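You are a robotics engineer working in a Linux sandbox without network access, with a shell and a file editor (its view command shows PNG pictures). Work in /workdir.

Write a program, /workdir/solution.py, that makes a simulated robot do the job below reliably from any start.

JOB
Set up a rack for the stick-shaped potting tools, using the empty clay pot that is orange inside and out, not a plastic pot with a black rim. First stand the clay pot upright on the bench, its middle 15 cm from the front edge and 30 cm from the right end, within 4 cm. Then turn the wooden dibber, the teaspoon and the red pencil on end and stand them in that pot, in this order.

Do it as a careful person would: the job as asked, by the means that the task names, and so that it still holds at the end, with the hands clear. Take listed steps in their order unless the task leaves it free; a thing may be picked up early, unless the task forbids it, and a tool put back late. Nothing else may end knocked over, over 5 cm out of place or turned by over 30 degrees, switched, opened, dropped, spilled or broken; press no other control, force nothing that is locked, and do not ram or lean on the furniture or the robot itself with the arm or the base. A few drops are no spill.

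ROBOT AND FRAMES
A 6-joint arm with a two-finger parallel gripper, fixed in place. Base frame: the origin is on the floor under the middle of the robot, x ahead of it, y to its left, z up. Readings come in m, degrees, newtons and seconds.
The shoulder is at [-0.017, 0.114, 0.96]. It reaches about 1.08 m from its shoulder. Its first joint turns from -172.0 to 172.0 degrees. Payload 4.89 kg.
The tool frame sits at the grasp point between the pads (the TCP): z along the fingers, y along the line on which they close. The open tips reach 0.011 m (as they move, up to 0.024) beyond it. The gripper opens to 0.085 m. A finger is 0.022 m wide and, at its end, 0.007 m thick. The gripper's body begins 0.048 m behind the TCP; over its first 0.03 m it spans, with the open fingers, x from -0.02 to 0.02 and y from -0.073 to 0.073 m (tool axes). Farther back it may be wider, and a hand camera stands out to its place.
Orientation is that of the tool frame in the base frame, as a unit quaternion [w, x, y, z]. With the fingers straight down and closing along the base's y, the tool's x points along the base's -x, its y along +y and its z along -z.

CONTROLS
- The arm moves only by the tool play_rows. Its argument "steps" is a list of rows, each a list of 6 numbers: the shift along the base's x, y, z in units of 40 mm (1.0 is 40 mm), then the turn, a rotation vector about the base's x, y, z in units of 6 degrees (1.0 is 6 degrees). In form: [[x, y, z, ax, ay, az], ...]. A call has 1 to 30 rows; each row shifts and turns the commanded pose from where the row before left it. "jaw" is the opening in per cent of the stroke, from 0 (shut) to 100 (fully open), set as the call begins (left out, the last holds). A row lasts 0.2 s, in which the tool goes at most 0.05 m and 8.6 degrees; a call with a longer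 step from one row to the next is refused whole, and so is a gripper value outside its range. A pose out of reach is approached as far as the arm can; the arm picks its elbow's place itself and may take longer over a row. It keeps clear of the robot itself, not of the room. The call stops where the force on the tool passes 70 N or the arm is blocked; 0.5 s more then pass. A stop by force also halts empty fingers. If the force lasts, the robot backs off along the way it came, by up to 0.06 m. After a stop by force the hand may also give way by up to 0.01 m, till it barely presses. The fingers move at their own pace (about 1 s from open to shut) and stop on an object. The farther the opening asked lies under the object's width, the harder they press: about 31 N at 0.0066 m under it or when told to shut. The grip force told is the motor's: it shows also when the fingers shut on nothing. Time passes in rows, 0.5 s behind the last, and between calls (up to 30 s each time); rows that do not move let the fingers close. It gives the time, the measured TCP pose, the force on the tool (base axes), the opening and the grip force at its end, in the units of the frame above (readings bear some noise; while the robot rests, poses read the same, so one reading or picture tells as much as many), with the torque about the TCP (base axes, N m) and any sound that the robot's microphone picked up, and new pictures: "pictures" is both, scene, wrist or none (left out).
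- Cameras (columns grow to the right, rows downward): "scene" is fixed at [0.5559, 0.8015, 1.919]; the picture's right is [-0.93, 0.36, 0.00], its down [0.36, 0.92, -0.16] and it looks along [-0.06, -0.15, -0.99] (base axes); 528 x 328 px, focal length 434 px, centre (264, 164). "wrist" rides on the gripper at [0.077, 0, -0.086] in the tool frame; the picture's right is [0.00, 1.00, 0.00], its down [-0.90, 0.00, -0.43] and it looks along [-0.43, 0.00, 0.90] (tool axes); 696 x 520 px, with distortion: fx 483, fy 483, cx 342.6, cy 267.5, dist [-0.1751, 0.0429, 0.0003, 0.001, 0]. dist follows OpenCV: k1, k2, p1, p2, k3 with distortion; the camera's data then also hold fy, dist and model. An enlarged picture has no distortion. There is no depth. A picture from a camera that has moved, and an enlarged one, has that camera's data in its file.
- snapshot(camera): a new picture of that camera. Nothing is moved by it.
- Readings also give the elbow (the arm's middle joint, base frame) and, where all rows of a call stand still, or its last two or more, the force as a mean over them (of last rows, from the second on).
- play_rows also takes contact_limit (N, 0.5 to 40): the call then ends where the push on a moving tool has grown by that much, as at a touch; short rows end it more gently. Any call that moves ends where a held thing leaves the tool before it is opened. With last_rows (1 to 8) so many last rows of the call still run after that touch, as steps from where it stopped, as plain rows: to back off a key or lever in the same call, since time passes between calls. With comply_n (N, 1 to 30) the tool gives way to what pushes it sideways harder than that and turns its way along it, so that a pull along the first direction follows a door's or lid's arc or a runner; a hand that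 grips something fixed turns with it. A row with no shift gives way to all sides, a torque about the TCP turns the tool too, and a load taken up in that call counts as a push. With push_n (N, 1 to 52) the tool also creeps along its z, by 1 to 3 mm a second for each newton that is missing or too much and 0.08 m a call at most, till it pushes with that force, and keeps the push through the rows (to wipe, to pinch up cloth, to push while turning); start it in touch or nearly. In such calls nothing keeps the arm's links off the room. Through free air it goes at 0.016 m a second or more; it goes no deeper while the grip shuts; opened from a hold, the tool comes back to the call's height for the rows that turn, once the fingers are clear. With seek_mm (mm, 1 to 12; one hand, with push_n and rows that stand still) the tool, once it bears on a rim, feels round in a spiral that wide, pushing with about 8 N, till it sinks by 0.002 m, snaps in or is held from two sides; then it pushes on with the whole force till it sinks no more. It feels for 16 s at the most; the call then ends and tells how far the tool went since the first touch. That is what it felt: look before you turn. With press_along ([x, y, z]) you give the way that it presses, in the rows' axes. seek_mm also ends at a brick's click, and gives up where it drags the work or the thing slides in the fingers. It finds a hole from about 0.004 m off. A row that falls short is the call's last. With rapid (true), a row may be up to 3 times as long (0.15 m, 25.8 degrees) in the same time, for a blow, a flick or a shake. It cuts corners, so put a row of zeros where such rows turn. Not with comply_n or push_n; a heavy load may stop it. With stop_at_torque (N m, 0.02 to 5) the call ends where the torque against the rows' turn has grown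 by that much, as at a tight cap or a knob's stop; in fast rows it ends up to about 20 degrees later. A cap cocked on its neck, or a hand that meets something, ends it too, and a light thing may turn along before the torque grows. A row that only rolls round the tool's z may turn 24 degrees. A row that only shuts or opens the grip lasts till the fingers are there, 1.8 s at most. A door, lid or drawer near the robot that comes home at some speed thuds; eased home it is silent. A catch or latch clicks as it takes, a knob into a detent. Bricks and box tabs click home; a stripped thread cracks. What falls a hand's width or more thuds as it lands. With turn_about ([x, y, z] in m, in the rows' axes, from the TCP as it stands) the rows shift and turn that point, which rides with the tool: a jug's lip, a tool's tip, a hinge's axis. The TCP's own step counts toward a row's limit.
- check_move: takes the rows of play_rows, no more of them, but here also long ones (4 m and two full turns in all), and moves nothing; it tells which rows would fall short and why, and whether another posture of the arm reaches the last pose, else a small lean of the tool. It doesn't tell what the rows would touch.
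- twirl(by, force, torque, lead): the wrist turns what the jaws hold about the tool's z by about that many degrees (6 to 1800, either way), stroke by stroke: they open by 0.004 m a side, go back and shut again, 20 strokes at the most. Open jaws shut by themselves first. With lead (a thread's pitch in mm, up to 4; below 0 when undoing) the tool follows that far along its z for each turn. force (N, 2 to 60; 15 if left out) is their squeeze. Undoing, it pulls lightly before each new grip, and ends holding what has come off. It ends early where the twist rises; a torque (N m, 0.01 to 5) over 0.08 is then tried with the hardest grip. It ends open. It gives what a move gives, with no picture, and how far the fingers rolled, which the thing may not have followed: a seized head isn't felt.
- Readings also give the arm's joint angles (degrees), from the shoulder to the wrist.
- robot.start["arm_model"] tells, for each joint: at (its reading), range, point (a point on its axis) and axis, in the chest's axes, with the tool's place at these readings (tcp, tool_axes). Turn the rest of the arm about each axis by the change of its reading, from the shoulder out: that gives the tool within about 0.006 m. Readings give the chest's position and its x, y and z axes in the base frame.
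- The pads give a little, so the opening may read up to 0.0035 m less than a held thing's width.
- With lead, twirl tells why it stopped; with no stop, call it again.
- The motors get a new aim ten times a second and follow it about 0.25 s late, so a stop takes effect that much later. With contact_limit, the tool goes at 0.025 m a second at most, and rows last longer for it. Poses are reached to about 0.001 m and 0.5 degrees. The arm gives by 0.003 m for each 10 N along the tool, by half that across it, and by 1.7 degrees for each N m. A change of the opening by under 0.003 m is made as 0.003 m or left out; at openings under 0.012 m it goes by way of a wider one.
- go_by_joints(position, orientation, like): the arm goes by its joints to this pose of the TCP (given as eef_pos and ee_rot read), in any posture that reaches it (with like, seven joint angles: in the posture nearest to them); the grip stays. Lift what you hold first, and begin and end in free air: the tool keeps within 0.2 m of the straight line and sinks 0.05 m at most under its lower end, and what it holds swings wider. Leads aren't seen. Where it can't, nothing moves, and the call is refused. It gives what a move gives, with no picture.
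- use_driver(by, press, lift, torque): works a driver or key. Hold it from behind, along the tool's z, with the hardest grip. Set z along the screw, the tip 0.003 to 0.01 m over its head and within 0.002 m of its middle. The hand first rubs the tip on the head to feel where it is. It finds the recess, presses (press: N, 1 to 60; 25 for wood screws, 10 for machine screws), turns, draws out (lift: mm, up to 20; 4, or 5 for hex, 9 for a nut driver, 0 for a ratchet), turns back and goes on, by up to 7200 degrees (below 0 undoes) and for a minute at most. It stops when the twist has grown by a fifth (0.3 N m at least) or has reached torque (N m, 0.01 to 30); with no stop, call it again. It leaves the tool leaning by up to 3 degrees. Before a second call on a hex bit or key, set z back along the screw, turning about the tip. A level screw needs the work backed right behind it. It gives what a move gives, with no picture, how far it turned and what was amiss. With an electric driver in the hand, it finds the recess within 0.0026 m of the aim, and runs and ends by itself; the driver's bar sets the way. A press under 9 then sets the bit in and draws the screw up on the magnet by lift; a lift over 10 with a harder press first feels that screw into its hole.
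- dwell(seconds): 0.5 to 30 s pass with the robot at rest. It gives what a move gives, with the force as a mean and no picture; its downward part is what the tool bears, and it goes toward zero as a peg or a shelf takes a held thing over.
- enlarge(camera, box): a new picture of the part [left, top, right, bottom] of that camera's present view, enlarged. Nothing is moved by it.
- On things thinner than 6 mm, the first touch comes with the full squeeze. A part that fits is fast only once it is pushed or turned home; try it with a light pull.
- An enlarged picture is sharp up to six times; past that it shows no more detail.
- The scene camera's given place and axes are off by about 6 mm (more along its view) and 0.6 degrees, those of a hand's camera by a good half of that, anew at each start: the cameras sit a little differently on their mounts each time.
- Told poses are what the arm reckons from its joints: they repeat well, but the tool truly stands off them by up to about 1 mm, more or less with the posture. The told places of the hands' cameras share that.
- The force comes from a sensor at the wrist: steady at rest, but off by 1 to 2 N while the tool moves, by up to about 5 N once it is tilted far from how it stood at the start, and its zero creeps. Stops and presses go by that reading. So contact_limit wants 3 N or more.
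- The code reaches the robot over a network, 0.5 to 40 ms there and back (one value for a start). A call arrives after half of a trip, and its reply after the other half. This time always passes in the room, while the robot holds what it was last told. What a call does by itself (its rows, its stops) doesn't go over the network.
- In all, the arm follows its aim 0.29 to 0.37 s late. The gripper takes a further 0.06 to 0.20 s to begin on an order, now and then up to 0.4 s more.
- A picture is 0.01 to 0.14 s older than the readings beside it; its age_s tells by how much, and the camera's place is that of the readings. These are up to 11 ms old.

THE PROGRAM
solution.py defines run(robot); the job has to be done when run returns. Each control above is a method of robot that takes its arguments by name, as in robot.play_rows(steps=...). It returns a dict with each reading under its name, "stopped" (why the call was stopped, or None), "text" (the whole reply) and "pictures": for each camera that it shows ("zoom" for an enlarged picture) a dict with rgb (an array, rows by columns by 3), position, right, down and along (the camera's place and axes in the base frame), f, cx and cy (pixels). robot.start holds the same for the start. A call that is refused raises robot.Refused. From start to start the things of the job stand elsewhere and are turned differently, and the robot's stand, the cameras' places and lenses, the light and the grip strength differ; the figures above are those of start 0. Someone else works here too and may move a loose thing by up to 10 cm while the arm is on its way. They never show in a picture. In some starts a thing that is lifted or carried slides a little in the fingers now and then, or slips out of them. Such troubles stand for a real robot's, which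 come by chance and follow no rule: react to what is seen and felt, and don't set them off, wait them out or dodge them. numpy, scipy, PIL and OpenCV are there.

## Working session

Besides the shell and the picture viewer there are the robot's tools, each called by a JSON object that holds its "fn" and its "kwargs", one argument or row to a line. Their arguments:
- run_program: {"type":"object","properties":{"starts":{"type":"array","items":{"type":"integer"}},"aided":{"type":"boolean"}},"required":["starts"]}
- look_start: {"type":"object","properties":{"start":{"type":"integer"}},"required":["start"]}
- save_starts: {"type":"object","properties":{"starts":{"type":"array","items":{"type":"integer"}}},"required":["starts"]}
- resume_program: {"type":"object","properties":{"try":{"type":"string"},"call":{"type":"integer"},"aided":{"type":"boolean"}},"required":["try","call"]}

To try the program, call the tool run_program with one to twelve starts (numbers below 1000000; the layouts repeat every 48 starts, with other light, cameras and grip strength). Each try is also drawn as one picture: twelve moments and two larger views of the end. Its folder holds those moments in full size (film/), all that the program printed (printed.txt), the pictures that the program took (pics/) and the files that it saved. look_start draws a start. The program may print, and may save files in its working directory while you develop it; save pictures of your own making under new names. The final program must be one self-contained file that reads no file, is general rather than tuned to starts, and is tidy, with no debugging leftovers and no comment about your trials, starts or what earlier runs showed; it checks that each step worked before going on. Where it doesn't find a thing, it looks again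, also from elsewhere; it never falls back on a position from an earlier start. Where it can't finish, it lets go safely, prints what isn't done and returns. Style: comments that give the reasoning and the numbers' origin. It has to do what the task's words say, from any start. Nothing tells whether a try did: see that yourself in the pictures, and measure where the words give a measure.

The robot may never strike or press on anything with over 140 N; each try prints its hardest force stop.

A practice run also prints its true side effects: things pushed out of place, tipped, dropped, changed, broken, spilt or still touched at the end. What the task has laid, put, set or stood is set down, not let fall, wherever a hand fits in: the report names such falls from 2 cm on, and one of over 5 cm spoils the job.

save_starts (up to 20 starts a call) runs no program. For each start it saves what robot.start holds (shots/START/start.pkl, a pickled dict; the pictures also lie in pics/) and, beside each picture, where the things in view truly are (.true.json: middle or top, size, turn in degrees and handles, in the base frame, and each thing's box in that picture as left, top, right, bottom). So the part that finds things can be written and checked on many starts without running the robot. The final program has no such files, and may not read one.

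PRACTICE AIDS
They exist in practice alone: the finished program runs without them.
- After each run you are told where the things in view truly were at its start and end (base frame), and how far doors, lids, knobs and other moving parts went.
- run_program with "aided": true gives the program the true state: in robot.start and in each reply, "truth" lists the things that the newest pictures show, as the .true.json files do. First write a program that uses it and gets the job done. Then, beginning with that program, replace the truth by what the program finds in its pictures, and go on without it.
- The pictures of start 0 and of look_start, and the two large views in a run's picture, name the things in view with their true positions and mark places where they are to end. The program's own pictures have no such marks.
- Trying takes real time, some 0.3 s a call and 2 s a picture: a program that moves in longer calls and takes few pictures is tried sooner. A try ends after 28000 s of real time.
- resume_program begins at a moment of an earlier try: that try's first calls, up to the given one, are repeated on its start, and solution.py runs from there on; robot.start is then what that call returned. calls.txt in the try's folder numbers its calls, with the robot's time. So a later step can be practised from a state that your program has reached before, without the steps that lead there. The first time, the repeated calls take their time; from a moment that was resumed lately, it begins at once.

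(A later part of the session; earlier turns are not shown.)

```bash
cd /workdir; cat src/40_* src/60_*
```

```text
# ---------------------------------------------------------------------------------------------
# Seeing. A thing is known by the steps in colour across its outline. Colours are compared as
# differences of logarithms, which the strength and the cast of the light drop out of.
# ---------------------------------------------------------------------------------------------

# Weights for log(red, green, blue), scaled so that a clear step from the wood to the thing is 1.
BRIGHT = np.array([1, 1, 1]) / 0.90     # the dibber's back, against the shade round it
GREY = np.array([-1, 0, 1]) / 0.20      # steel, against wood
PINK = np.array([1, -2, 1]) / 0.25      # red paint, even under a highlight
ORANGE = np.array([1, -1, 0]) / 0.25    # clay, in light and in shade
RIM = np.array([3, -2, 0]) / 0.35       # lit clay, against wood and against clay in shade
WARM = np.array([1.53, -0.97, -0.47])   # not scaled: the bench's wood, against the floor


class Pattern:
    """Pairs of points across an outline. Each part is (colour weights, points on the outline as
    along, across and up from the thing's middle, the ways outward there)."""

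    def __init__(self, *parts, round_=True):
        self.tints = np.concatenate([np.broadcast_to(tint, at.shape) for tint, at, _ in parts])
        self.at = np.concatenate([at for _, at, _ in parts])
        self.out = np.concatenate([np.broadcast_to(out, at.shape) for _, at, out in parts])
        self.round = round_

    def pairs(self, spread):
        return np.array([self.at - spread * self.out, self.at + spread * self.out])


def sides(kind, tint, first, last, count, spread=1):
    """The part of a pattern for both sides of a stick, between two places (mm)."""
    place, side = combos(np.linspace(first, last, count) / 1000, [1, -1])
    slope = (kind.radius(place + 0.002) - kind.radius(place - 0.002)) / 0.004
    return (tint, np.stack([place - kind.length / 2, side * kind.radius(place), kind.height(place)], -1),
            spread * unit(np.stack([-slope, side, 0 * side], -1)))


def band(kind, tint, place, way, count):
    """The part of a pattern for a step across a stick at a place (mm), falling in this way."""
    place = np.full(count, place / 1000)
    across = np.linspace(-0.4, 0.4, count) * kind.radius(place)
    return tint, np.stack([place - kind.length / 2, across, kind.height(place)], -1), [way, 0, 0]


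def ring(tint, radius, way, count):
    """The part of a pattern for a circle at the height of the pot's rim."""
    out = heading(np.arange(count) * 360 / count)
    return tint, radius * out + POT_HEIGHT * UP, way * out


PATTERNS = {
    DIBBER: Pattern(sides(DIBBER, BRIGHT, 2, 134, 20), band(DIBBER, BRIGHT, 0, -1, 5),
                    *[band(DIBBER, 2 * BRIGHT, groove - way, way, 2)
                      for groove in (111.5, 121.5) for way in (1, -1)]),
    SPOON: Pattern(sides(SPOON, GREY, 4, 84, 11), band(SPOON, GREY, 0, -1, 3),
                   sides(SPOON, -BRIGHT, 93, 138, 9), sides(SPOON, GREY, 104, 122, 4, spread=4)),
    PENCIL: Pattern(sides(PENCIL, PINK, 27, 154, 16), sides(PENCIL, PINK, 3, 6, 2),
                    sides(PENCIL, GREY, 12, 20, 2), band(PENCIL, PINK, 23, -1, 3),
                    band(PENCIL, PINK, 158, 1, 3)),
    POT: Pattern(ring(RIM, POT_OUTER, 1, 36), ring(2 * BRIGHT, POT_INNER, -1, 36),
                 ring(ORANGE, POT_OUTER, 6, 18), round_=False),
}


class Camera:
    """A camera's place and axes, from a picture's data; given a pose, as seen from that."""

    def __init__(self, picture, p=np.zeros(3), R=np.eye(3)):
        self.position = (picture["position"] - p) @ R
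        self.right, self.down, self.along = (picture[axis] @ R for axis in ("right", "down", "along"))

    def aimed_at(self, height):
        """The point at this height that lies in the picture's middle."""
        return self.position + self.along * (height - self.position[2]) / self.along[2]


class Photo(Camera):
    """A picture that is read at points of the room. Where the hand hides it, it reads NaN."""

    def __init__(self, picture, hidden=()):
        super().__init__(picture)
        self.focal = np.array([picture["f"], picture.get("fy", picture["f"])])
        self.centre = np.array([picture["cx"], picture["cy"]])
        self.dist = picture.get("dist", np.zeros(5))
        # The 8 keeps the grain in the darkest parts from counting as colour.
        self.log = np.log(cv2.GaussianBlur(picture["rgb"].astype(np.float32), (0, 0), 0.7) + 8)
        for centre, radius in hidden:
            self.hide(centre, radius)

    def pixels(self, points):
        x, y, depth = np.moveaxis((points - self.position) @ np.array(
            [self.right, self.down, self.along]).T, -1, 0)
        x, y = x / np.maximum(depth, 1e-3), y / np.maximum(depth, 1e-3)
        k1, k2, p1, p2, k3 = self.dist
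        r = np.minimum(x * x + y * y, 1.5)   # the lens model does not hold far outside the picture
        gain = 1 + r * (k1 + r * (k2 + r * k3))
        bent = np.stack([x * gain + 2 * p1 * x * y + p2 * (r + 2 * x * x),
                         y * gain + 2 * p2 * x * y + p1 * (r + 2 * y * y)], axis=-1)
        return np.clip(self.centre + self.focal * bent, -5000, 5000)

    def hide(self, centre, radius):
        """Blank out a ball."""
        if dot(centre - self.position, self.along) > radius:
            edge = centre + radius * mix(self.right, self.down, np.arange(0.0, 360, 30))
            cv2.fillConvexPoly(self.log, self.pixels(edge).round().astype(np.int32), [np.nan] * 3)

    def colours(self, points):
        """log(red, green, blue) at the points."""
        at = self.pixels(points).astype(np.float32).reshape(-1, points.shape[-2], 2)
        return np.concatenate([cv2.remap(self.log, at[row:row + 30000], None, cv2.INTER_LINEAR,
                                         borderValue=[np.nan] * 3)
                               for row in range(0, len(at), 30000)]).reshape(points.shape)

    def steps(self, pattern, spot, yaw):
        """How well each pair fits (-1 to 1, NaN if unseen) a thing lying at spot, turned by yaw."""
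        along = heading(yaw)
        # A round thing's outline lies square to the line of sight.
        across = unit(np.cross(self.position - spot if pattern.round else UP, along))
        axes = np.stack(np.broadcast_arrays(along, across, UP), axis=-2)
        inner, outer = (self.colours(spot[..., None, :] + points @ axes)
                        for points in pattern.pairs(0.0016))
        return np.tanh(dot(inner - outer, pattern.tints))

    def refine(self, pattern, spot, yaw, span=0.014):
        """(score, spot, yaw) of the best fit nearby, on ever finer grids. Along a stick it looks
        farther, by span, since only the ends and marks tell that place."""
        grid = np.linspace(-1, 1, 7)
        along, across, turn = combos(np.arange(-span, span + 0.001, 0.002), 0.005 * grid,
                                     grid if pattern.round else [0.0])
        for scale in (1.0, 0.4, 0.15):
            spots = spot + scale * (along[:, None] * heading(yaw) + across[:, None] * heading(yaw + 90))
            yaws = yaw + scale * 4 * turn
            scores = np.nansum(self.steps(pattern, spots, yaws), axis=-1) / len(pattern.at)
            best = np.argmax(scores)
            spot, yaw = spots[best], yaws[best]
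        return scores[best], spot, yaw

    def agrees(self, pattern, spot, yaw):
        """Whether the thing is seen at this place, or too little of that is in view to tell."""
        score, spot, yaw = self.refine(pattern, spot, yaw, 0.008)
        seen = np.isfinite(self.steps(pattern, spot, yaw)).mean()
        # A stick that was pushed along itself still fits in part, but better farther on.
        farther = self.refine(pattern, spot, yaw, 0.10)[0]
        return seen < 0.4 or score > 0.33 * seen and score > farther - 0.15

    def fit_distance(self, pattern, spot):
        """Move the camera along its view till a thing of known size fits best. Gives (score, spot,
        how far it was moved); a camera's told place is least sure along its view."""
        told, shifts, fits = self.position, np.arange(-0.016, 0.017, 0.002), []
        for shift in shifts:
            self.position = told + shift * self.along
            fits.append(self.refine(pattern, self.refine(pattern, spot, 0.0)[1], 0.0))
        # The scores level off round the best, so take the middle of the best ones.
        shift = np.average(shifts, weights=np.exp([50 * fit[0] for fit in fits]))
        self.position = told + shift * self.along
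        return *fits[np.argmin(np.abs(shifts - shift))][:2], shift

    def wood(self, colours):
        """From -1 for floor to 1 for wood. The bench is the warmest large thing in view; the floor
        is 0.15 to 0.3 cooler."""
        bound = np.nanpercentile(self.log[::4, ::4] @ WARM, 85) - 0.11
        return np.nan_to_num(np.tanh((colours @ WARM - bound) / 0.05))

    def wooden(self, points, bench):
        """Whether the points are nearly as warm as the bench's open front. The dibber is within
        0.15 of it; the lit front edge and white things, as pale and narrow, are 0.35 cooler."""
        front = self.colours(bench.point(*combos(np.arange(0.01, 1.4, 0.01), np.arange(0.01, 0.25, 0.01))))
        return np.nanmean(self.colours(points) @ WARM) > np.nanmedian(front @ WARM) - 0.22

    def search(self, pattern, bench, lefts, backs):
        """The best (score, spot, yaw) for a thing between these bounds on the bench, best first.

        The picture is drawn anew as seen from straight above, 1 mm to the pixel; every second
        pixel is tried as the middle, at every 4 degrees."""
        height, pad = pattern.at[:, 2].mean(), 100
        left, back = (np.arange(1000 * low - pad, 1000 * high + pad) / 1000 for low, high in (lefts, backs))
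        plan = self.colours(bench.point(left[:, None], back, height))
        if np.isnan(plan).all():
            return []
        plan = cv2.GaussianBlur(np.where(np.isnan(plan), np.nanmedian(plan[::5, ::5], axis=(0, 1)), plan), (0, 0), 1.0)
        tints, which = np.unique(pattern.tints, axis=0, return_inverse=True)
        layers = [plan @ tint for tint in tints.astype(np.float32)]
        rows, columns = len(left) - 2 * pad, len(back) - 2 * pad
        best = np.full(layers[0][:rows:2, :columns:2].shape, -np.inf, np.float32)
        yaws = np.zeros(best.shape)
        for yaw in np.arange(0.0, 360 if pattern.round else 1, 4):
            turned = pattern.pairs(0.0028) @ np.array([heading(yaw), heading(yaw + 90), UP]) @ bench.axes[:2].T
            total = 0
            for layer, *pair in zip(which.ravel(), *(pad + np.round(1000 * turned).astype(int))):
                inner, outer = (layers[layer][i:i + rows:2, j:j + columns:2] for i, j in pair)
                total = total + np.clip(inner - outer, -1, 1)
            yaws[total > best] = yaw
            best = np.maximum(best, total)
        peaks = np.argwhere(best == ndimage.maximum_filter(best, 7))
        peaks = peaks[np.argsort(-best[tuple(peaks.T)])[:6]]
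        fits = [self.refine(pattern, bench.point(left[pad + 2 * i], back[pad + 2 * j]), yaws[i, j])
                for i, j in peaks]
        return sorted(fits, key=lambda fit: -fit[0])


def find_corner(photo, near, facing, reach, turns, step):
    """The bench, by the front right corner of the wood within reach of the point near; the way
    to its back lies within turns of the heading facing. Also gives how well the picture agrees,
    from 0 to 1: wood inside the two edges, none outside them."""
    grid = np.arange(-reach, reach, step)

    def plan(back):
        return photo.colours(Bench(near, heading(back)).point(grid[:, None], grid))

    def straightness(back):
        """Greatest where the edge, the planks and their grain run exactly along the rows."""
        return np.sum(np.nansum(np.tanh(np.diff(plan(back) @ BRIGHT, axis=1)), axis=0) ** 2)

    back = max(facing + np.arange(-turns, turns + 0.1, 1.0), key=straightness)
    back = max(back + np.arange(-0.8, 0.9, 0.2), key=straightness)
    plane = Bench(near, heading(back))
    wood = photo.wood(plan(back))
    # The front edge: the best step from floor to wood that lies 0.3 to 1 m before the robot.
    rise = np.convolve(wood.sum(axis=0), [1] * 15 + [-1] * 15, "same")
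    front = np.argmax(rise * (np.abs(grid - plane.local(np.zeros(3))[1] - 0.65) < 0.35))
    # The right end: where the open strip behind that edge stops being wood.
    strip = wood[:, (grid > grid[front] + 0.02) & (grid < grid[front] + 0.22)].mean(axis=1)
    end = np.argmax(np.cumsum((strip - 0.1)[::-1])[::-1])
    return (Bench(plane.point(grid[end] - step / 2, grid[front] - step / 2), plane.back),
            min(wood[end:end + 60, front:front + 15].mean(), -wood[end:end + 60, max(front - 15, 0):front].mean(),
                -wood[max(end - 15, 0):end, front:front + 60].mean()))


def rim_crossings(photo, pot, kinds):
    """The bearings at which these sticks lean on the rim, for those seen in a picture from above.

    The rim looks the same all round, but for the sticks: the dibber is paler than clay, the pencil
    pinker, the spoon darker. Unlike a shadow on the rim, the thin ones also stand out beyond it."""
    bearing = np.arange(0.0, 360, 2)
    found, free = {}, np.ones(len(bearing))
    for kind, tint, radii, width in ((DIBBER, -2 * ORANGE, [0.0533], 7),
                                     (PENCIL, 0.7 * PINK, [0.0533, 0.059], 3),
                                     (SPOON, -BRIGHT, [0.0533, 0.059], 3)):
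        rings = photo.colours(pot + np.array(radii)[:, None, None] * heading(bearing) + POT_HEIGHT * UP)
        rings = ndimage.uniform_filter1d(np.nan_to_num(rings @ tint), width, mode="wrap")
        ridge = ndimage.white_tophat(rings, (1, 4 * width), mode="wrap")
        strength = ndimage.maximum_filter1d(ridge, 3, mode="wrap").min(axis=0) * free
        if kind in kinds and strength.max() > 1.2:
            found[kind] = bearing[np.argmax(strength + 0.01 * ridge[0])]
            free *= np.abs(wrap(bearing - found[kind])) > 2 * width + 2
    return found


def hand_photo(picture, p, R, gap):
    """The hand camera's picture, without what the fingers and their links hide."""
    balls = np.concatenate(hand_balls(gap))
    return Photo(picture, zip(p + balls[:, :3] @ R.T, balls[:, 3] + 0.003))


# ---------------------------------------------------------------------------------------------
# Moving
# ---------------------------------------------------------------------------------------------

class Trouble(Exception):
    """A step did not work; the message says what was seen or felt."""


class Driver:
    """Turns poses and joint paths into rows, and keeps the newest readings."""

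    def __init__(self, robot, arm):
        self.robot, self.arm = robot, arm
        self.read(robot.start)

    def read(self, reply):
        self.reply = reply
        self.p = np.array(reply["eef_pos"], float)
        self.R = Rotation.from_quat(np.roll(reply["ee_rot"], -1)).as_matrix()
        self.q = self.arm.joints(self.p, self.R)[0]
        self.gap = reply["finger_gap"]

    def play(self, places, turns, **options):
        """One row to each pose. Gives why the robot stopped short, or None."""
        for first in range(0, len(places), 30):
            p = np.concatenate([[self.p], places[first:first + 30]])
            R = np.concatenate([[self.R], turns[first:first + 30]])
            turn = Rotation.from_matrix(R[1:] @ np.swapaxes(R[:-1], 1, 2)).as_rotvec(degrees=True)
            rows = np.hstack([np.diff(p, axis=0) / 0.04, turn / 6.0])
            try:
                self.read(self.robot.play_rows(steps=rows.tolist(), **options))
            except self.robot.Refused as refusal:
                return str(refusal)
            if self.reply["stopped"]:
                return self.reply["stopped"]
        return None

    def run(self, p, R, pace):
        """Go through closely spaced poses, easing in and out. At pace 1 a row is 0.04 m or 7
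        degrees, safely under the 0.05 m and 8.6 degrees allowed."""
        turns = Rotation.from_matrix(R)
        turned = np.degrees((turns[1:] * turns[:-1].inv()).magnitude())
        effort = np.maximum(norm(np.diff(p, axis=0)) / 0.04, turned / 7.0) / pace + 1e-6
        done = np.concatenate([[0.0], np.cumsum(effort)])
        count = int(done[-1]) + 3
        speed = np.minimum(1.0, np.minimum(np.arange(1, count + 1), np.arange(count, 0, -1)) / 3)
        marks = np.minimum(np.cumsum(speed) / speed.sum(), 1.0) * done[-1]
        stopped = self.play(np.stack([np.interp(marks, done, axis) for axis in p.T], axis=-1),
                            Slerp(done, turns)(marks).as_matrix())
        if stopped:
            raise Trouble(stopped)

    def follow(self, path, pace=1.0):
        self.run(*self.arm.pose(path), pace)

    def line(self, p, R=None, pace=0.4):
        self.run(np.array([self.p, p]), np.array([self.R, self.R if R is None else R]), pace)

    def feel(self, p, R, force=4.0):
        """Go straight toward a pose till something is touched; gives whether it was. 4 N is well
        over the 1 to 2 N by which the sensor strays on the move."""
        share = np.linspace(0, 1, 2 + int(norm(p - self.p) / 0.004))[1:]
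        stopped = self.play(self.p + share[:, None] * (p - self.p), np.array([R] * len(share)),
                            contact_limit=force)
        if stopped and "changed by as much" not in stopped:
            raise Trouble(stopped)
        return bool(stopped)

    def grip(self, gap):
        """Set the opening (0 shuts on whatever is there), and wait for the fingers."""
        self.read(self.robot.play_rows(steps=[[0.0] * 6], jaw=min(100.0, 100 * gap / STROKE)))

    def picture(self, camera):
        return dict(self.robot.snapshot(camera=camera)["pictures"][camera])

    def photo(self, nearer):
        """A new picture from the hand camera, which sits nearer along its view than is told."""
        picture = self.picture("wrist")
        picture["position"] = picture["position"] + nearer * np.asarray(picture["along"])
        return hand_photo(picture, self.p, self.R, self.gap)
```

```bash
cd /workdir; cat src/50_*; cat tmp/dev.py
```

```text
# ---------------------------------------------------------------------------------------------
# Planning: every choice is a search over poses that the arm reaches with room to spare
# ---------------------------------------------------------------------------------------------

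HOVER = 0.04        # the hand comes down on a thing, and leaves it, over this height
RIM_HOVER = 0.06    # the same for the pot
ROOM = 0.007        # least room kept beside things: what the hand camera may be off by, and more
RIM_GAP = 0.032     # the opening with which the fingers pass either side of the pot's wall
RELEASE = 0.010     # how much wider than a stick the fingers open in the pot


class Pose:
    """A planned pose of the TCP with its joint angles, its cost and what else belongs to it."""

    def __init__(self, p, R, q, cost, **more):
        self.p, self.R, self.q, self.cost = p, R, q, cost
        self.__dict__.update(more)


def cheapest(count, cost, **fields):
    """Poses from stacked fields, for the count lowest finite costs."""
    return [Pose(cost=cost[i], **{name: values[i] for name, values in fields.items()})
            for i in np.argsort(cost)[:count] if np.isfinite(cost[i])]


def best_pose(cost, **fields):
    return next(iter(cheapest(1, cost, **fields)), None)


def shortfall(value, wanted):
    """0 where a value is all that is wanted, rising to 1 where it is nothing."""
    return np.clip(1 - value / wanted, 0, None)


def strain(q, start):
    """The cost of a posture: the joints' way there, and an elbow that is nearly straight."""
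    return np.abs(q - start) @ [0.002, 0.002, 0.002, 0.004, 0.004, 0.003] + shortfall(q[..., 2], 25)


class Planner:
    def __init__(self, arm, world):
        self.arm, self.world = arm, world

    def room(self, q, gap, fingers_skip=(), skip=()):
        """The least room round the arm and hand; the fingers may be let near more things."""
        fingers, body = self.arm.balls(q, gap)
        return np.minimum(self.world.distance(*fingers, skip=(*skip, *fingers_skip)),
                          self.world.distance(*body, skip=skip))

    def sweep(self, p, R, gap, shifts, fingers_skip=(), skip=()):
        """Joint angles at the poses, and the least room over these shifts of them (-1 where one
        is out of reach). Poses that have failed are not looked at again."""
        q, ok = self.arm.joints(p, R)
        room = np.where(ok, 1.0, -1.0)
        for shift in shifts:
            live = np.flatnonzero(room > 0)
            there, ok = self.arm.joints((p + shift)[live], R[live])
            ok &= np.abs(there - q[live])[:, 5] < 90
            room[live] = np.where(ok, np.minimum(room[live],
                                                 self.room(there, gap, fingers_skip, skip)), -1.0)
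        return q, room

    def route(self, start, goal, gap, load=None, skip=()):
        """Joint angles to pass from start to goal, or None. Raising the shoulder lifts the hand
        nearly straight up, so it is raised as far as it takes to pass over everything.
        load is (centres in the tool frame, radii) of what the hand holds."""
        def room(q):
            least = self.room(q, gap, skip=skip)
            if load is None:
                return least
            p, R = self.arm.pose(q)
            held = p[..., None, :] + apply(R[..., None, :, :], load[0])
            return np.minimum(least, self.world.distance(held, load[1], skip=skip))

        ends = room(np.array([start, goal]))
        best, best_lack = None, -0.012
        for up, down in sorted(itertools.product((0, 4, 8, 13, 19, 26), repeat=2), key=sum):
            corners = np.array([start, start, goal, goal], float)
            corners[1:3, 1] -= (up, down)
            path = np.concatenate([np.linspace(a, b, 2 + int(np.abs(b - a).max() / 1.5))
                                   for a, b in zip(corners, corners[1:])])
            # 0.025 m of room on the way; near the ends, which may be tight, it has to grow.
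            tcp = self.arm.pose(path)[0]
            wanted = np.minimum(0.025, np.minimum(ends[0] + 0.2 * norm(tcp - tcp[0]),
                                                  ends[1] + 0.2 * norm(tcp - tcp[-1])))
            lack = np.min(room(path) - wanted)
            if lack > -0.002:
                return path
            if lack > best_lack:
                best, best_lack = path, lack
        return best

    def view(self, point, start, camera, distance, side=None, level=False):
        """A pose from which the hand camera looks as steeply as it can down on the point, with
        the point above the open fingers in the picture. side asks for a slanting look from that
        heading, level for the picture's long side to lie along the bench."""
        slant, bearing, spin = combos(np.arange(0.0, 46, 7.5), np.arange(0.0, 360, 30),
                                      np.arange(0.0, 360, 15))
        sight = -mix(UP, heading(bearing), slant)
        across = unit(np.cross(sight, heading(spin)))
        # The fingers hide the picture's lower third, so aim 9 degrees above its middle.
        aim = mix(camera.along, -camera.down, np.float64(9))
        R = frame(across, sight) @ frame(camera.right, aim).T
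        p = point - distance * sight - apply(R, camera.position)
        q, room = self.sweep(p, R, STROKE, [0 * UP])
        cost = strain(q, start) + (slant / 20) ** 2
        if side is not None:
            cost += 12 * norm(sight + mix(UP, heading(side), np.float64(22)))
        if level:
            cost += 10 * np.abs(dot(across, self.world.bench.back))
        return best_pose(np.where(room > 0.03, cost, np.inf), p=p, R=R, q=q)

    def rim_grasp(self, goal, start):
        """The best way to pinch the pot's collar (the pot is wider than the hand opens), with
        the pose that sets the pot down at the goal; or None."""
        bearing, tilt, side, turn = combos(np.arange(0.0, 360, 15), np.arange(-40.0, 41, 10),
                                           [1, -1], [0.0, -25, 25])
        out = heading(bearing)
        wall = mix(UP, out, np.float64(POT_LEAN))
        R = frame(side[:, None] * mix(out, -UP, np.float64(POT_LEAN)),
                  mix(-wall, np.cross(UP, out), tilt))
        # The lowest corner of the pads goes 0.021 m down the collar, which is 0.026 m high.
        corner = cos(tilt) * tip_length(0.0) + np.abs(sin(tilt)) * PAD_HALF
        hold = ((POT_OUTER + POT_INNER) / 2 * out + POT_HEIGHT * UP + (corner - 0.021)[:, None] * wall
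                - (0.014 * sin(tilt))[:, None] * np.cross(UP, out))
        spin = Rotation.from_rotvec(turn[:, None] * UP, degrees=True).as_matrix()
        p, p_down, R_down = self.world.pot + hold, goal + apply(spin, hold), spin @ R
        q, room = self.sweep(p, R, RIM_GAP, [0 * UP, RIM_HOVER * UP], skip=[POT])
        q_down, room_down = self.sweep(p_down, R_down, RIM_GAP, [0 * UP, RIM_HOVER * UP],
                                       skip=[POT])
        room = np.minimum(room, room_down)
        cost = (strain(q, start) + 2 * strain(q_down, q) + (tilt / 20) ** 2 + np.abs(turn) / 50
                + 2 * shortfall(room, 0.03))
        ok = (room > ROOM) & (np.abs(q - q_down)[:, 5] < 90)
        return best_pose(np.where(ok, cost, np.inf), p=p, R=R, q=q, p_down=p_down, R_down=R_down,
                         held=np.einsum("nji,nj->ni", R, -hold)[:, None], gap=np.full(len(p), RIM_GAP))

    def stick_grasps(self, stick, place, tilts, skews, start, count):
        """Ways to pinch a lying stick at a place along it, with the fingertips on the bench.

        tilt leans the fingers along the stick, toward its point. skew sets the pads askew to it:
        it swings into line as they shut, which brings a far stick lying crosswise in reach."""
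        kind, top = stick.kind, self.world.bench.top
        tilt, skew, side = combos(np.array(tilts, float), np.array(skews, float), [1, -1])
        width, height = 2 * kind.radius(place), kind.height(place)
        gap = min(STROKE, (width + 0.022 * sin(np.abs(skew).max())) / cos(np.abs(skew).max())
                  + 0.024)
        ahead = heading(stick.yaw + skew)
        R = frame(side[:, None] * np.cross(UP, ahead), mix(-UP, ahead, tilt))
        # The stick crosses the pads' lowest corner: put the middle of that chord on the place.
        depth = tip_depth(R, width)
        inward = PAD_HALF - np.minimum(height / np.maximum(np.abs(sin(tilt)), 1e-3), 2 * PAD_HALF) / 2
        lead = (depth - height) * sin(tilt) / cos(tilt) - np.sign(tilt) * inward / cos(tilt)
        spot = stick.middle + (place - kind.length / 2) * heading(stick.yaw)
        spot[2] = top
        p = spot - lead[:, None] * ahead + depth[:, None] * UP
        q, room = self.sweep(p, R, gap, [0 * UP, HOVER * UP], ["bench", "clutter", kind])
        line = lying_line(kind, spot - (place - kind.length / 2) * ahead, stick.yaw + skew)
        room = np.minimum(room, 0.01 + self.world.distance(line, kind.radii, ["bench", kind]))
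        cost = (strain(q, start) + 2 * shortfall(room, 0.02) + (tilt / 35) ** 2
                + np.abs(skew) / 10)
        return cheapest(count, np.where(room > ROOM, cost, np.inf), p=p, R=R, q=q, skew=skew,
                        held=np.einsum("nji,nkj->nki", R, line - p[:, None]), tilt=tilt,
                        gap=np.full(len(p), gap), place=np.full(len(p), place))

    def stances(self, kind, point_down, blocked):
        """Ways for a stick to stand in the pot: (foot, way up, bearing of its lean, cost).

        With its foot on the side that it leans to it stands steeply and leaves room for the
        others. Its shaft should all but touch the rim: falling onto it kicks the foot away."""
        pot, radii = self.world.pot, kind.radii[::-1 if point_down else 1]
        bearing, toward, aside, short = combos(np.arange(0.0, 360, 15), [0.010, 0.014, 0.018],
                                               [-0.008, 0, 0.008], [0.0, 0.004, 0.009, 0.016])
        out = heading(bearing)
        foot = pot + toward[:, None] * out + aside[:, None] * np.cross(UP, out) + POT_FLOOR * UP
        at_rim = POT_INNER - np.interp(POT_HEIGHT, kind.places, radii) - short
        up = unit(pot + at_rim[:, None] * out + POT_HEIGHT * UP - foot)
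        line = foot[:, None] + kind.places[:, None] * up[:, None]
        # The spoon's bowl is wide but shallow, and it is stood with its back to the wall.
        radii = np.minimum(radii, kind.thickness / 2)
        wall = np.min(pot_distance(line[:, :10], pot) - radii[:10], axis=-1)
        others = np.min([self.world.distance(line + lift * UP, radii, ["bench", POT, kind])
                         for lift in np.arange(0, 0.13, 0.015)], axis=0)
        cost = (150 * short + 100 * np.abs(aside) + 60 * np.abs(toward - 0.014)
                + 2 * shortfall(wall, 0.003) + 2 * shortfall(others, 0.008)
                + 8 * shortfall(dot(up, out), sin(8.0)))
        for failed in blocked:
            cost += 4 * shortfall(np.abs(wrap(bearing - failed)), 45)
        return foot, up, bearing, cost

    def stand(self, kind, grasp, start, blocked=()):
        """The best pose that stands a stick so grasped in the pot, or None. The hand comes
        straight down, and leaves backward along its fingers. blocked holds the bearings at which
        the stick has not gone down."""
        point_down = grasp.place < kind.length / 2
        line = grasp.held[::-1 if point_down else 1]
        axis = unit(line[-1] - line[0])
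        foot, up, bearing, cost = self.stances(kind, point_down, blocked)
        which, spin = combos(np.arange(len(foot)), np.arange(0.0, 360, 15))
        R = (frame(unit(np.cross(up[which], heading(spin))), up[which])
             @ frame(unit(np.cross(axis, np.cross([0, 1, 0], axis))), axis).T)
        p = foot[which] - apply(R, line[0])
        q, ok = self.arm.joints(p, R)
        cost = np.where(ok, cost[which] + strain(q, start) + 2 * shortfall(-R[:, 2, 2], 0.6), np.inf)
        tops = [stick.line[:, 2].max() for other, stick in self.world.sticks.items() if other is not kind]
        rise = max(self.world.pot[2] + POT_HEIGHT, *tops, 0.0) - self.world.pot[2] + 0.025
        gap = 2 * kind.radius(grasp.place) + RELEASE
        # The room round the hand only adds to the cost, so the cheapest poses are tried first.
        best = None
        for batch in np.array_split(np.argsort(cost), 40):
            if cost[batch[0]] >= (best.cost if best else np.inf):
                break
            back = -R[batch, :, 2]
            shifts = [-0.004 * UP, 0.015 * UP, 0.02 * back, 0.035 * UP, 0.04 * back + 0.01 * UP,
                      0.06 * UP, rise * UP]
            room = self.sweep(p[batch], R[batch], gap, shifts, skip=[kind])[1]
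            pose = best_pose(np.where(room > 0.003, cost[batch] + 4 * shortfall(room, 0.012), np.inf),
                             p=p[batch], R=R[batch], bearing=bearing[which[batch]], q=q[batch], room=room, up=up[which[batch]], foot=foot[which[batch]])
            if pose and (best is None or pose.cost < best.cost):
                best, pose.rise, pose.gap = pose, rise, gap
        return best

    def direct_grasp(self, stick, start):
        """The best grasp from which the stick can be stood in the pot at once, or None."""
        kind, grasps = stick.kind, []
        for place, cost in kind.holds:
            # Fingers that lean toward the future foot need not come down level at the pot.
            toward = 1 if place < kind.length / 2 else -1
            for grasp in self.stick_grasps(stick, place, toward * np.arange(-10, 41, 10),
                                           [-10, 0, 10], start, 6):
                grasp.cost += cost - toward * grasp.tilt / 40
                grasps.append(grasp)
        best = None
        for grasp in sorted(grasps, key=lambda g: g.cost)[:10]:
            if best is not None and grasp.cost + 1.0 > best.cost:
                break
            stand = self.stand(kind, grasp, grasp.q)
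            if stand is not None:
                grasp.cost += stand.cost
                if best is None or grasp.cost < best.cost:
                    best = grasp
        return best

    def fetch_grasp(self, stick, start):
        """The best grasp of any sort, to move a stick that lies badly, or None."""
        kind, grasps = stick.kind, []
        for place, skew in itertools.product(kind.grips, (0, 15, 25, 35, 45, 55)):
            grasps += self.stick_grasps(stick, place, np.arange(-55, 56, 5), [-skew, skew], start, 1)
        return min(grasps, key=lambda g: g.cost, default=None)

    def lay_down(self, kind, grasp, keep_free):
        """Where to lay a fetched stick: on the open bench well in reach, clear of the spot
        keep_free, with its point (or bowl) away from the robot."""
        bench = self.world.bench
        left, back, turn = combos(np.arange(0.10, 1.0, 0.04), [0.10, 0.13, 0.16],
                                  np.arange(-180.0, 180, 15))
        R = Rotation.from_rotvec(turn[:, None] * UP, degrees=True).as_matrix() @ grasp.R
        line = apply(R[:, None], grasp.held)
        p = bench.point(left, back) - line[:, len(grasp.held) // 2]
        p[:, 2] = grasp.p[2]
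        line = line + p[:, None]
        q, room = self.sweep(p, R, grasp.gap, [0 * UP, HOVER * UP], ["bench"], [kind])
        free = np.minimum(self.world.distance(line, kind.radii, ["bench", kind]),
                          norm((line - keep_free)[..., :2]).min(axis=-1) - POT_OUTER)
        outward = unit((p - self.arm.base) * [1, 1, 0])
        cost = (strain(q, grasp.q) + 2 * shortfall(room, 0.02) + 4 * shortfall(free, 0.09)
                + 1.5 * (1 - dot(unit(line[:, -1] - line[:, 0]), outward)) + 3 * norm(p - grasp.p)
                + 20 * np.maximum(norm((p - self.arm.base)[:, :2]) - 0.87, 0))
        inside = np.min(bench.local(line)[:2], axis=(0, 2)) > 0.025
        ok = (room > ROOM) & (free > 0.02) & inside & (np.abs(q - grasp.q)[:, 5] < 200)
        return best_pose(np.where(ok, cost, np.inf), p=p, R=R, q=q, line=line)




# ======== development wrapper ========
import pickle, time as _time, traceback
_LOG=open('log.txt','w'); _PICS=[]; _T={}
_N={DIBBER:'wooden dibber',SPOON:'teaspoon',PENCIL:'pencil',POT:'clay pot'}
def _log(*a): print(*a,file=_LOG,flush=True)
def _short(v):
    if isinstance(v,Pose): return '<'+' '.join(f'{k}={np.round(getattr(v,k),3)}' for k in('cost','place','tilt','skew','bearing') if hasattr(v,k))+f' q={v.q.round().astype(int).tolist()}>'
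    if isinstance(v,np.ndarray): return str(v.round(3).tolist())
    if isinstance(v,dict): return str({str(k):_short(x) for k,x in v.items()}) if 'rgb' not in v and 'pictures' not in v else ''
    if isinstance(v,Photo): return 'photo'
    if isinstance(v,float): return f'{v:.4f}'
    return str(v)
_STACK=[]
def _wrap(cls,name,after=None,quiet=False):
    f=getattr(cls,name)
    def g(self,*a,**k):
        _STACK.append(name+(' '+str(a[0]) if a and (a[0] is POT or isinstance(a[0],Kind)) else '')); ind='  '*(len(_STACK)-1)
        if not quiet: _log(f"{_JOB.hand.reply['t']:5.0f}{ind}{name}",*[_short(x) for x in a if not isinstance(x,Stick)])
        try:
            r=f(self,*a,**k)
            if after and after(self,r,*a): _log(f"{_JOB.hand.reply['t']:5.0f}{ind} ->{name}",after(self,r,*a))
            return r
        except Trouble as e:
            if not getattr(e,'seen',0): e.seen=1; _log(f"{_JOB.hand.reply['t']:5.0f}{ind} TROUBLE in {name}:",e,'gap',_JOB.hand.gap,'p',_JOB.hand.p); _EV.append(f"{_JOB.hand.reply['t']:.0f}s {'/'.join(_STACK[-2:])}: {str(e).replace('the held thing left the tool; the commanded pose is now the measured one','SLIP')[:40]}")
            raise
        finally: _STACK.pop()
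    setattr(cls,name,g)
_EV=[]
def _err(thing,spot,yaw):
    t=_T.get(_N[thing])
    if not t: return ''
    e=1000*(spot-t['centre'])[:2]
    return f'e({e[0]:.0f},{e[1]:.0f}'+('' if thing is POT else f',{wrap(yaw-t["yaw"]):.0f}')+')'
def _state(n):
    t=_T.get(n); return '' if not t else f"{n} {t['centre']} tilt {t['tilt']} z {t.get('foot_top_z')}"
for n in('find','expect','confirm','pick','lay','fetch','insert','carry_pot','recover','stand_stick','survey'): _wrap(Job,n)
_wrap(Job,'find_bench',lambda s,r,*a:(_short(s.world.bench.corner),atan2(*s.world.bench.back[1::-1])))
_wrap(Job,'fits',lambda s,r,ph,th,sp:f'{th} '+' '.join(f'{f[0]:.2f}{_err(th,f[1],f[2]) or _short(f[1])}' for f in r[:3]),True)
_wrap(Job,'check_pot',lambda s,r,*a:_short(r)+f' nearer {s.nearer} '+'; '.join(_state(_N[k]) for k in s.stood),True)
_wrap(Job,'shut_on',None,True)
_wrap(Driver,'grip',lambda s,r,g:f'{s.gap}' if g==0 else '',True)
_wrap(Job,'look',None,True)
_wrap(Driver,'feel',lambda s,r,p,*a:f'{r} {_short(s.p-p)} gap {s.gap}',True)
_wrap(Planner,'stand',lambda s,r,*a:_short(r)+(f' room {r.room:.4f}' if r else '') if 'insert' in _STACK else '',True)
_wrap(Planner,'direct_grasp',lambda s,r,*a:_short(r),True)
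_agrees=Photo.agrees
def _ag(self,pattern,spot,yaw):
    _,s2,y2=self.refine(pattern,spot,yaw,.008); st=self.steps(pattern,s2,y2); th=[k for k in PATTERNS if PATTERNS[k] is pattern][0]
    _log('        agrees',th,f'seen {np.isfinite(st).mean():.2f} score {np.nanmean(st) if np.isfinite(st).any() else 0:.2f}',_err(th,spot,yaw)); return _agrees(self,pattern,spot,yaw)
Photo.agrees=_ag
class _Spy:
    def __init__(s,r): s.r=r; s.start=r.start; s.Refused=r.Refused
    def __getattr__(s,n): return getattr(s.r,n)
    def snapshot(s,camera):
        r=s.r.snapshot(camera=camera); _T.update({t['name']:t for t in r.get('truth',[])}); h=_JOB.hand
        pic=dict(r['pictures'][camera])
        _PICS.append(dict(tag='/'.join(_STACK[-3:]),pic=pic,truth=dict(_T),now=[t['name'] for t in r.get('truth',[])],p=h.p,R=h.R,gap=h.gap,nearer=_JOB.nearer,t=h.reply['t'],last={str(k):v for k,v in _JOB.last.items()}))
        return r
_init=Job.__init__
def _i(self,robot):
    global _JOB
    _init(self,robot); _JOB=self
Job.__init__=_i
_run=run
def run(robot):
    _T.update({t['name']:t for t in robot.start.get('truth',[])}); t0=_time.process_time()
    try: _run(_Spy(robot))
    except Exception: _log(traceback.format_exc()); print(traceback.format_exc()[-400:])
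    finally:
        pickle.dump(_PICS,open('log.pkl','wb')); _log('cpu',_time.process_time()-t0)
        print(len(_EV),'troubles:',' | '.join(_EV)[:330])
```

```bash
cd /workdir; cat src/70_*
```

```text
# ---------------------------------------------------------------------------------------------
# The job
# ---------------------------------------------------------------------------------------------

STICKS = (DIBBER, SPOON, PENCIL)       # in the order asked for
TRIES = 14                             # for each step; a missed grasp or a slip uses up one
FAR, NEAR = 0.45, 0.30                 # the hand camera's distances, to search and to measure
STOPS = (0.20, 0.55, 0.90)             # along the bench; from FAR each look covers 0.6 m of it
EMPTY = 0.001                          # shut fingers that read less than this hold nothing
AWKWARD = 9.0                          # the planned cost from which a stick is first laid better
# The least score that is worth a closer look, and that is believed from close by.
LIKELY = 0.45
CERTAIN = {POT: 0.70, DIBBER: 0.60, SPOON: 0.53, PENCIL: 0.60}


class Job:
    def __init__(self, robot):
        self.arm = Arm(robot.start)
        self.hand = Driver(robot, self.arm)
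        self.camera = Camera(robot.start["pictures"]["wrist"], self.hand.p, self.hand.R)
        self.nearer = None    # how much nearer along its view the hand camera sits than is told
        self.world = World(None)
        self.plan = Planner(self.arm, self.world)
        self.last = {}        # the spot of the bench on which each thing was last known to be
        self.doubted = {}     # where a thing seemed gone from under the hand
        self.held = None      # (thing, grasp)
        self.fetched = set()  # the sticks that have been laid down better
        self.stood = {}       # for each stick let go in the pot: (bearing of its lean, point down)

    # Looking ---------------------------------------------------------------------------------

    def photo(self):
        return self.hand.photo(self.nearer or 0.0)

    def look(self, point, distance, **wishes):
        pose = self.plan.view(point, self.hand.q, self.camera, distance, **wishes)
        if pose is None:
            raise Trouble("a place to look from is out of reach")
        self.go(pose.q)
        if self.hand.gap < STROKE - 0.003:
            self.hand.grip(STROKE)
        return self.photo()

    def find_bench(self, picture):
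        """The fixed camera shows the corner roughly; it may take the shelf under the bench for
        the top. The hand camera, from above the top, sees nothing but floor beyond the edges."""
        photo = Photo(picture)
        near = photo.aimed_at(BENCH_HEIGHT)
        self.world.bench, _ = find_corner(photo, near, atan2(near[1], near[0]), 0.9, 30, 0.004)
        for side in (None, None, None, 0, 120, 240):
            guess = self.world.bench
            photo = self.look(guess.point(STOPS[0], 0.13), FAR, side=side, level=True)
            self.world.bench, agreement = find_corner(
                photo, guess.point(0.1, 0.05), atan2(*guess.back[1::-1]), 0.4, 4, 0.0015)
            if agreement > 0.3 and norm(self.world.bench.corner - guess.corner) < 0.03:
                return photo
        raise Trouble("the bench's front right corner was not found")

    def fits(self, photo, thing, span):
        """(score, spot, yaw) of the likely places for a thing in a picture, best first."""
        bench, pot = self.world.bench, self.world.pot

        def possible(spot, yaw):
            if thing is POT:
                return True
            line = lying_line(thing, spot, yaw)
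            return ((pot is None or norm((line - pot)[:, :2]).min() > POT_WALL[0, 0])
                    and (thing is not DIBBER or photo.wooden(line, bench)))

        left, back, _ = bench.local(photo.aimed_at(bench.top))
        fits = photo.search(PATTERNS[thing], bench, (max(left - span, 0.0), left + span),
                            (max(back - span, 0.0), 0.40))
        return [(score, spot, yaw) for score, spot, yaw in fits
                if score > LIKELY and bench.clutter_distance(spot) > 0 and possible(spot, yaw)]

    def note(self, thing, spot, yaw):
        self.last[thing] = spot
        self.stood.pop(thing, None)
        if thing is POT:
            self.world.pot = spot
        else:
            self.world.sticks[thing] = Stick.lying(thing, spot, yaw)

    def note_in_pot(self, kind, bearing, point_down):
        self.stood[kind] = bearing, point_down
        self.world.sticks[kind] = Leaning(kind, self.world.pot, bearing, point_down)

    def survey(self, picture):
        """Look along the open front of the bench, so that the arm knows what to keep clear of."""
        photos = [self.find_bench(picture)]
        photos += [self.look(self.world.bench.point(left, 0.13), FAR, level=True) for left in STOPS[1:]]
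        for thing in (POT, *STICKS):
            fits = [fit for photo in photos for fit in self.fits(photo, thing, 0.30)]
            if fits:
                self.note(thing, *max(fits, key=lambda fit: fit[0])[1:])

    def guesses(self, thing):
        """Spots at which a thing may be, each with the side to look from: where it last was, then
        whatever looks like it from above and, since glare or the pot may hide it, from two sides.
        A stick that was let go in the pot can only have fallen near that."""
        bench, stops = self.world.bench, [*STOPS, STOPS[-1] + 0.2]
        if thing in self.stood:
            stops = [bench.local(self.world.pot)[0]]
        elif thing in self.last:
            yield self.last[thing], None
            here = np.clip(bench.local(self.last[thing])[0], stops[0], stops[-1])
            stops = [here, *sorted(stops, key=lambda left: abs(left - here))]
        front = atan2(*-bench.back[1::-1])
        for side, left in itertools.product((None, front + 45, front - 45), stops):
            photo = self.look(bench.point(left, 0.15), FAR, side=side, level=True)
            for _, spot, _ in self.fits(photo, thing, 0.30)[:1]:
                yield spot, side

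    def find(self, thing):
        """Measure from close by where a thing is; gives the picture, or None if it is nowhere."""
        for spot, side in self.guesses(thing):
            # Off the picture's middle it is seen less well, and it may still be on the move.
            for _ in range(3):
                photo = self.look(spot + (0.08 if thing is POT else 0.0) * UP, NEAR, side=side)
                fits = self.fits(photo, thing, 0.17)
                if not fits:
                    break
                aimed, (score, spot, yaw) = spot, fits[0]
                if norm(spot - aimed) > 0.04:
                    continue
                if thing is POT and self.nearer is None:
                    score, spot, nearer = photo.fit_distance(PATTERNS[POT], spot)
                    self.nearer = nearer if score > CERTAIN[POT] else None
                if score > CERTAIN[thing]:
                    self.note(thing, spot, yaw)
                    return photo
                break
        self.last.pop(thing, None)
        return None

    def expect(self, thing):
        """Make sure that nobody has moved a thing while the arm was on its way, as far as it is
        in view. A look from above that has found it unmoved overrules the same doubt again."""
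        spot = self.last[thing]
        if thing in self.doubted and norm(self.doubted.pop(thing) - spot) < 0.006:
            return
        if self.held:
            # With a stick on end the hand camera looks past the pot. The fixed camera tells its
            # place to about 0.02 m, unless the arm hides it.
            photo = Photo(self.hand.picture("scene"))
            around = [(at - 0.12, at + 0.12) for at in self.world.bench.local(spot)[:2]]
            moved = any(score > 0.52 and norm(seen - spot) > 0.04 for score, seen, _
                        in photo.search(PATTERNS[thing], self.world.bench, *around)[:1])
        else:
            yaw = 0.0 if thing is POT else self.world.sticks[thing].yaw
            moved = not self.photo().agrees(PATTERNS[thing], spot, yaw)
        if moved:
            self.doubted[thing] = spot
            raise Trouble(f"the {thing} is not where it was")

    def check_pot(self):
        """Look into the pot; gives the sticks that are seen leaning in it."""
        photo = self.find(POT)
        if photo is None:
            raise Trouble("the clay pot was not found")
        seen = rim_crossings(photo, self.world.pot, self.stood)
        for kind, (bearing, point_down) in self.stood.items():
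            self.note_in_pot(kind, seen.get(kind, bearing), point_down)
        return seen

    # Handling --------------------------------------------------------------------------------

    def go(self, q):
        """To these joint angles, over everything; more gently with a stick in the hand."""
        load, skip = None, ()
        if self.held:
            kind, grasp = self.held
            load, skip = (grasp.held, kind.radii), [kind]
        path = self.plan.route(self.hand.q, q, self.hand.gap, load, skip)
        if path is None:
            raise Trouble("no way there is clear")
        self.hand.follow(path, 0.7 if self.held else 1.0)

    def go_over(self, pose, height):
        self.go(self.arm.joints(pose.p + height * UP, pose.R)[0])

    def under_hand(self, grasp):
        """The spot of the bench under the middle of what is held with this grasp."""
        return self.world.bench.under(self.hand.p + self.hand.R @ grasp.held.mean(axis=0))

    def shut_on(self, thing, grasp, width):
        """Shut the fingers. The pads give by up to 0.0035 m; any other opening means a miss, except
        that the spoon's flat handle may roll on edge between them, which holds as well."""
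        self.hand.grip(0.0)
        least = EMPTY if thing is SPOON else max(width - 0.0045, EMPTY)
        if not least < self.hand.gap < width + 0.0045:
            self.hand.grip(grasp.gap)
            raise Trouble(f"the fingers did not shut on the {thing}")
        self.held = thing, grasp

    def check_hold(self):
        if self.hand.gap < EMPTY:
            raise Trouble(f"the {self.held[0]} has slipped out of the fingers")

    def let_go(self, gap):
        self.hand.grip(gap)
        self.held = None

    def pick(self, kind, grasp):
        hand, width = self.hand, 2 * kind.radius(grasp.place)
        hand.grip(grasp.gap)
        self.go_over(grasp, HOVER)
        self.expect(kind)
        hand.feel(grasp.p - 0.008 * UP, grasp.R)
        if hand.p[2] > grasp.p[2] + 0.005:   # more than the 0.003 m of the mat
            raise Trouble(f"the fingers came down on something beside the {kind}")
        # The fingers grow longer as they shut: rise by that much, and they end just clear.
        hand.line(hand.p + (tip_depth(grasp.R, width) - tip_depth(grasp.R, grasp.gap) + 0.0003) * UP,
                  grasp.R)
        self.shut_on(kind, grasp, width)
        hand.line(grasp.p + HOVER * UP, grasp.R, 0.3)
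        self.check_hold()

    def lay(self):
        """Lay the stick in the hand on a free part of the bench."""
        kind, grasp = self.held
        pose = self.plan.lay_down(kind, grasp, self.world.bench.point(GOAL_LEFT, GOAL_BACK))
        pose = pose or grasp
        self.go_over(pose, HOVER)
        self.hand.feel(pose.p - 0.008 * UP, pose.R)
        self.check_hold()
        self.let_go(grasp.gap)
        self.note(kind, self.under_hand(grasp), Stick(kind, grasp.held @ self.hand.R.T).yaw)
        self.hand.line(pose.p + HOVER * UP)

    def fetch(self, kind):
        """Move a stick that lies badly for the arm, or in the pot's way."""
        grasp = self.plan.fetch_grasp(self.world.sticks[kind], self.hand.q)
        if grasp is None:
            raise Trouble(f"the {kind} cannot be reached")
        self.pick(kind, grasp)
        self.lay()

    def insert(self):
        """Turn the stick in the hand on end and lower it till its foot bears on the pot's floor."""
        hand, (kind, grasp), blocked = self.hand, self.held, []
        while True:
            pose = self.plan.stand(kind, grasp, hand.q, blocked) if len(blocked) < 4 else None
            if pose is None:
                self.doubted[POT] = self.world.pot
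                raise Trouble(f"there is no room for the {kind} in the pot")
            self.go_over(pose, pose.rise)
            self.check_hold()
            self.expect(POT)
            hand.feel(pose.p - 0.015 * UP, pose.R, 3.0)
            self.check_hold()
            if hand.p[2] < pose.p[2] + 0.017:    # from any higher it would fall 2 cm or more
                break
            blocked.append(pose.bearing)
            hand.line(pose.p + pose.rise * UP, pose.R, 0.3)
        self.let_go(pose.gap)
        self.note_in_pot(kind, pose.bearing, grasp.place < kind.length / 2)
        hand.line(hand.p - 0.04 * hand.R[:, 2] + 0.01 * UP, pace=0.2)
        hand.line(hand.p + 0.05 * UP)

    def carry_pot(self, goal):
        hand, world = self.hand, self.world
        grasp = self.plan.rim_grasp(goal, hand.q)
        if grasp is None:
            raise Trouble("the clay pot cannot be reached")
        hand.grip(grasp.gap)
        self.go_over(grasp, RIM_HOVER)
        self.expect(POT)
        hand.feel(grasp.p, grasp.R)
        if hand.p[2] > grasp.p[2] + 0.006:
            raise Trouble("the fingers came down on the clay pot's rim")
        self.shut_on(POT, grasp, 0.006)
        # Carried low, the pot stays upright if it slips; higher only to pass over a stick.
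        lift = 0.015 + max([2 * stick.kind.radii.max() for stick in self.in_the_way(world.pot, goal)],
                           default=0.0)
        hand.line(grasp.p + lift * UP, grasp.R, 0.2)
        hand.line(grasp.p_down + lift * UP, grasp.R_down, 0.3)
        self.set_pot_down()

    def set_pot_down(self):
        hand, grasp = self.hand, self.held[1]
        hand.feel(hand.p - (hand.p[2] - grasp.p[2] + 0.010) * UP, hand.R)
        self.let_go(grasp.gap)
        self.note(POT, self.under_hand(grasp), 0.0)
        hand.line(hand.p + RIM_HOVER * UP)

    def in_the_way(self, start, goal):
        """The lying sticks that the pot's foot (0.036 m in radius) would pass over."""
        return [stick for kind, stick in self.world.sticks.items() if kind not in self.stood
                and segment_distance(stick.line, start, goal + 1e-6)[0].min() < 0.055]

    def recover(self):
        """After trouble: set down what is still held, and get the hand clear."""
        hand = self.hand
        hand.grip(0.0 if self.held else max(hand.gap, 0.02))   # gives a loose grip time to show
        if self.held and hand.gap < EMPTY:
            thing, grasp = self.held
            self.held = None
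            self.note(thing, self.under_hand(grasp), 0.0)
            off = hand.p - self.world.pot
            if thing is not POT and off[2] > POT_HEIGHT - 0.01 and norm(off[:2]) < 0.12:
                # It may have fallen in; the next look at the pot or beside it tells.
                self.note_in_pot(thing, atan2(off[1], off[0]), grasp.place < thing.length / 2)
        if self.held and self.held[0] is POT:
            self.set_pot_down()
        elif self.held:
            kind, grasp = self.held
            line = hand.p + grasp.held @ hand.R.T
            if norm((line - self.world.pot)[:, :2]).min() < POT_OUTER + 0.02:
                hand.line(hand.p + max(self.world.pot[2] + POT_HEIGHT + 0.03 - line[:, 2].min(), 0) * UP)
            self.lay()
        else:
            hand.line(hand.p + max(min(self.world.bench.top + 0.20 - hand.p[2], 0.05), 0.0) * UP)

    def let_go_safely(self):
        """If a thing could not be laid anywhere, set it down straight below, and rise."""
        try:
            if self.held:
                self.hand.feel(self.world.bench.under(self.hand.p), self.hand.R)
                self.let_go(self.held[1].gap)
            self.hand.line(self.hand.p + 0.08 * UP)
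        except Trouble as trouble:
            print("The hand could not get clear:", trouble)

    def attempt(self, step, *arguments):
        """Do a step, and recover if it goes wrong. Gives the trouble, or None."""
        try:
            step(*arguments)
            return None
        except Trouble as trouble:
            for _ in range(3):
                try:
                    self.recover()
                    break
                except Trouble:
                    continue
            return trouble

    # The steps of the job --------------------------------------------------------------------

    def move_pot(self, goal):
        for stick in self.in_the_way(goal, goal):
            if self.find(stick.kind) and self.world.sticks[stick.kind] in self.in_the_way(goal, goal):
                return self.fetch(stick.kind)
        self.carry_pot(goal)

    def place_pot(self, within):
        """Have the pot within this distance of its place; gives the sticks seen in it."""
        goal, trouble = self.world.bench.point(GOAL_LEFT, GOAL_BACK), None
        for _ in range(TRIES):
            seen = self.check_pot()
            if norm(self.world.pot - goal) < within:
                return seen
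            trouble = self.attempt(self.move_pot, goal)
        raise Trouble(f"the clay pot is not in its place ({trouble})")

    def take(self, kind):
        """Take a stick to the pot. One that lies awkwardly is laid down better first."""
        grasp = self.plan.direct_grasp(self.world.sticks[kind], self.hand.q)
        if grasp is None or grasp.cost > AWKWARD and kind not in self.fetched:
            self.fetch(kind)
            self.fetched.add(kind)
        else:
            self.pick(kind, grasp)
            self.insert()

    def stand_stick(self, kind):
        """Have the stick standing in the pot."""
        trouble = None
        for _ in range(TRIES):
            if not self.find(kind):
                if kind in self.stood:   # not beside the pot: in it, edge on or behind another
                    return
                raise Trouble(f"the {kind} was not found")
            trouble = self.attempt(self.take, kind)
            if (kind in self.stood or POT in self.doubted) and kind in self.place_pot(0.03):
                return
        raise Trouble(f"the {kind} would not go into the pot ({trouble})")

    def confirm(self):
        """A later stick may have lifted an earlier one out, so all are looked for once more."""
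        seen = self.place_pot(0.03)
        for kind in STICKS:
            if kind not in seen:
                self.stand_stick(kind)


def run(robot):
    job = Job(robot)
    steps = [("look over the bench", job.survey, robot.start["pictures"]["scene"]),
             ("stand the clay pot in its place", job.place_pot, 0.015),
             *[(f"stand the {kind} in the pot", job.stand_stick, kind) for kind in STICKS],
             ("see that it all holds", job.confirm)]
    for index, (_, *step) in enumerate(steps):
        trouble = job.attempt(*step) and job.attempt(*step)
        if trouble:
            job.let_go_safely()
            print(f"Stopped because {trouble}. Not done:",
                  "; ".join(name for name, *_ in steps[index:]))
            return
    print("The clay pot is in its place, with the dibber, the teaspoon and the pencil in it.")
```

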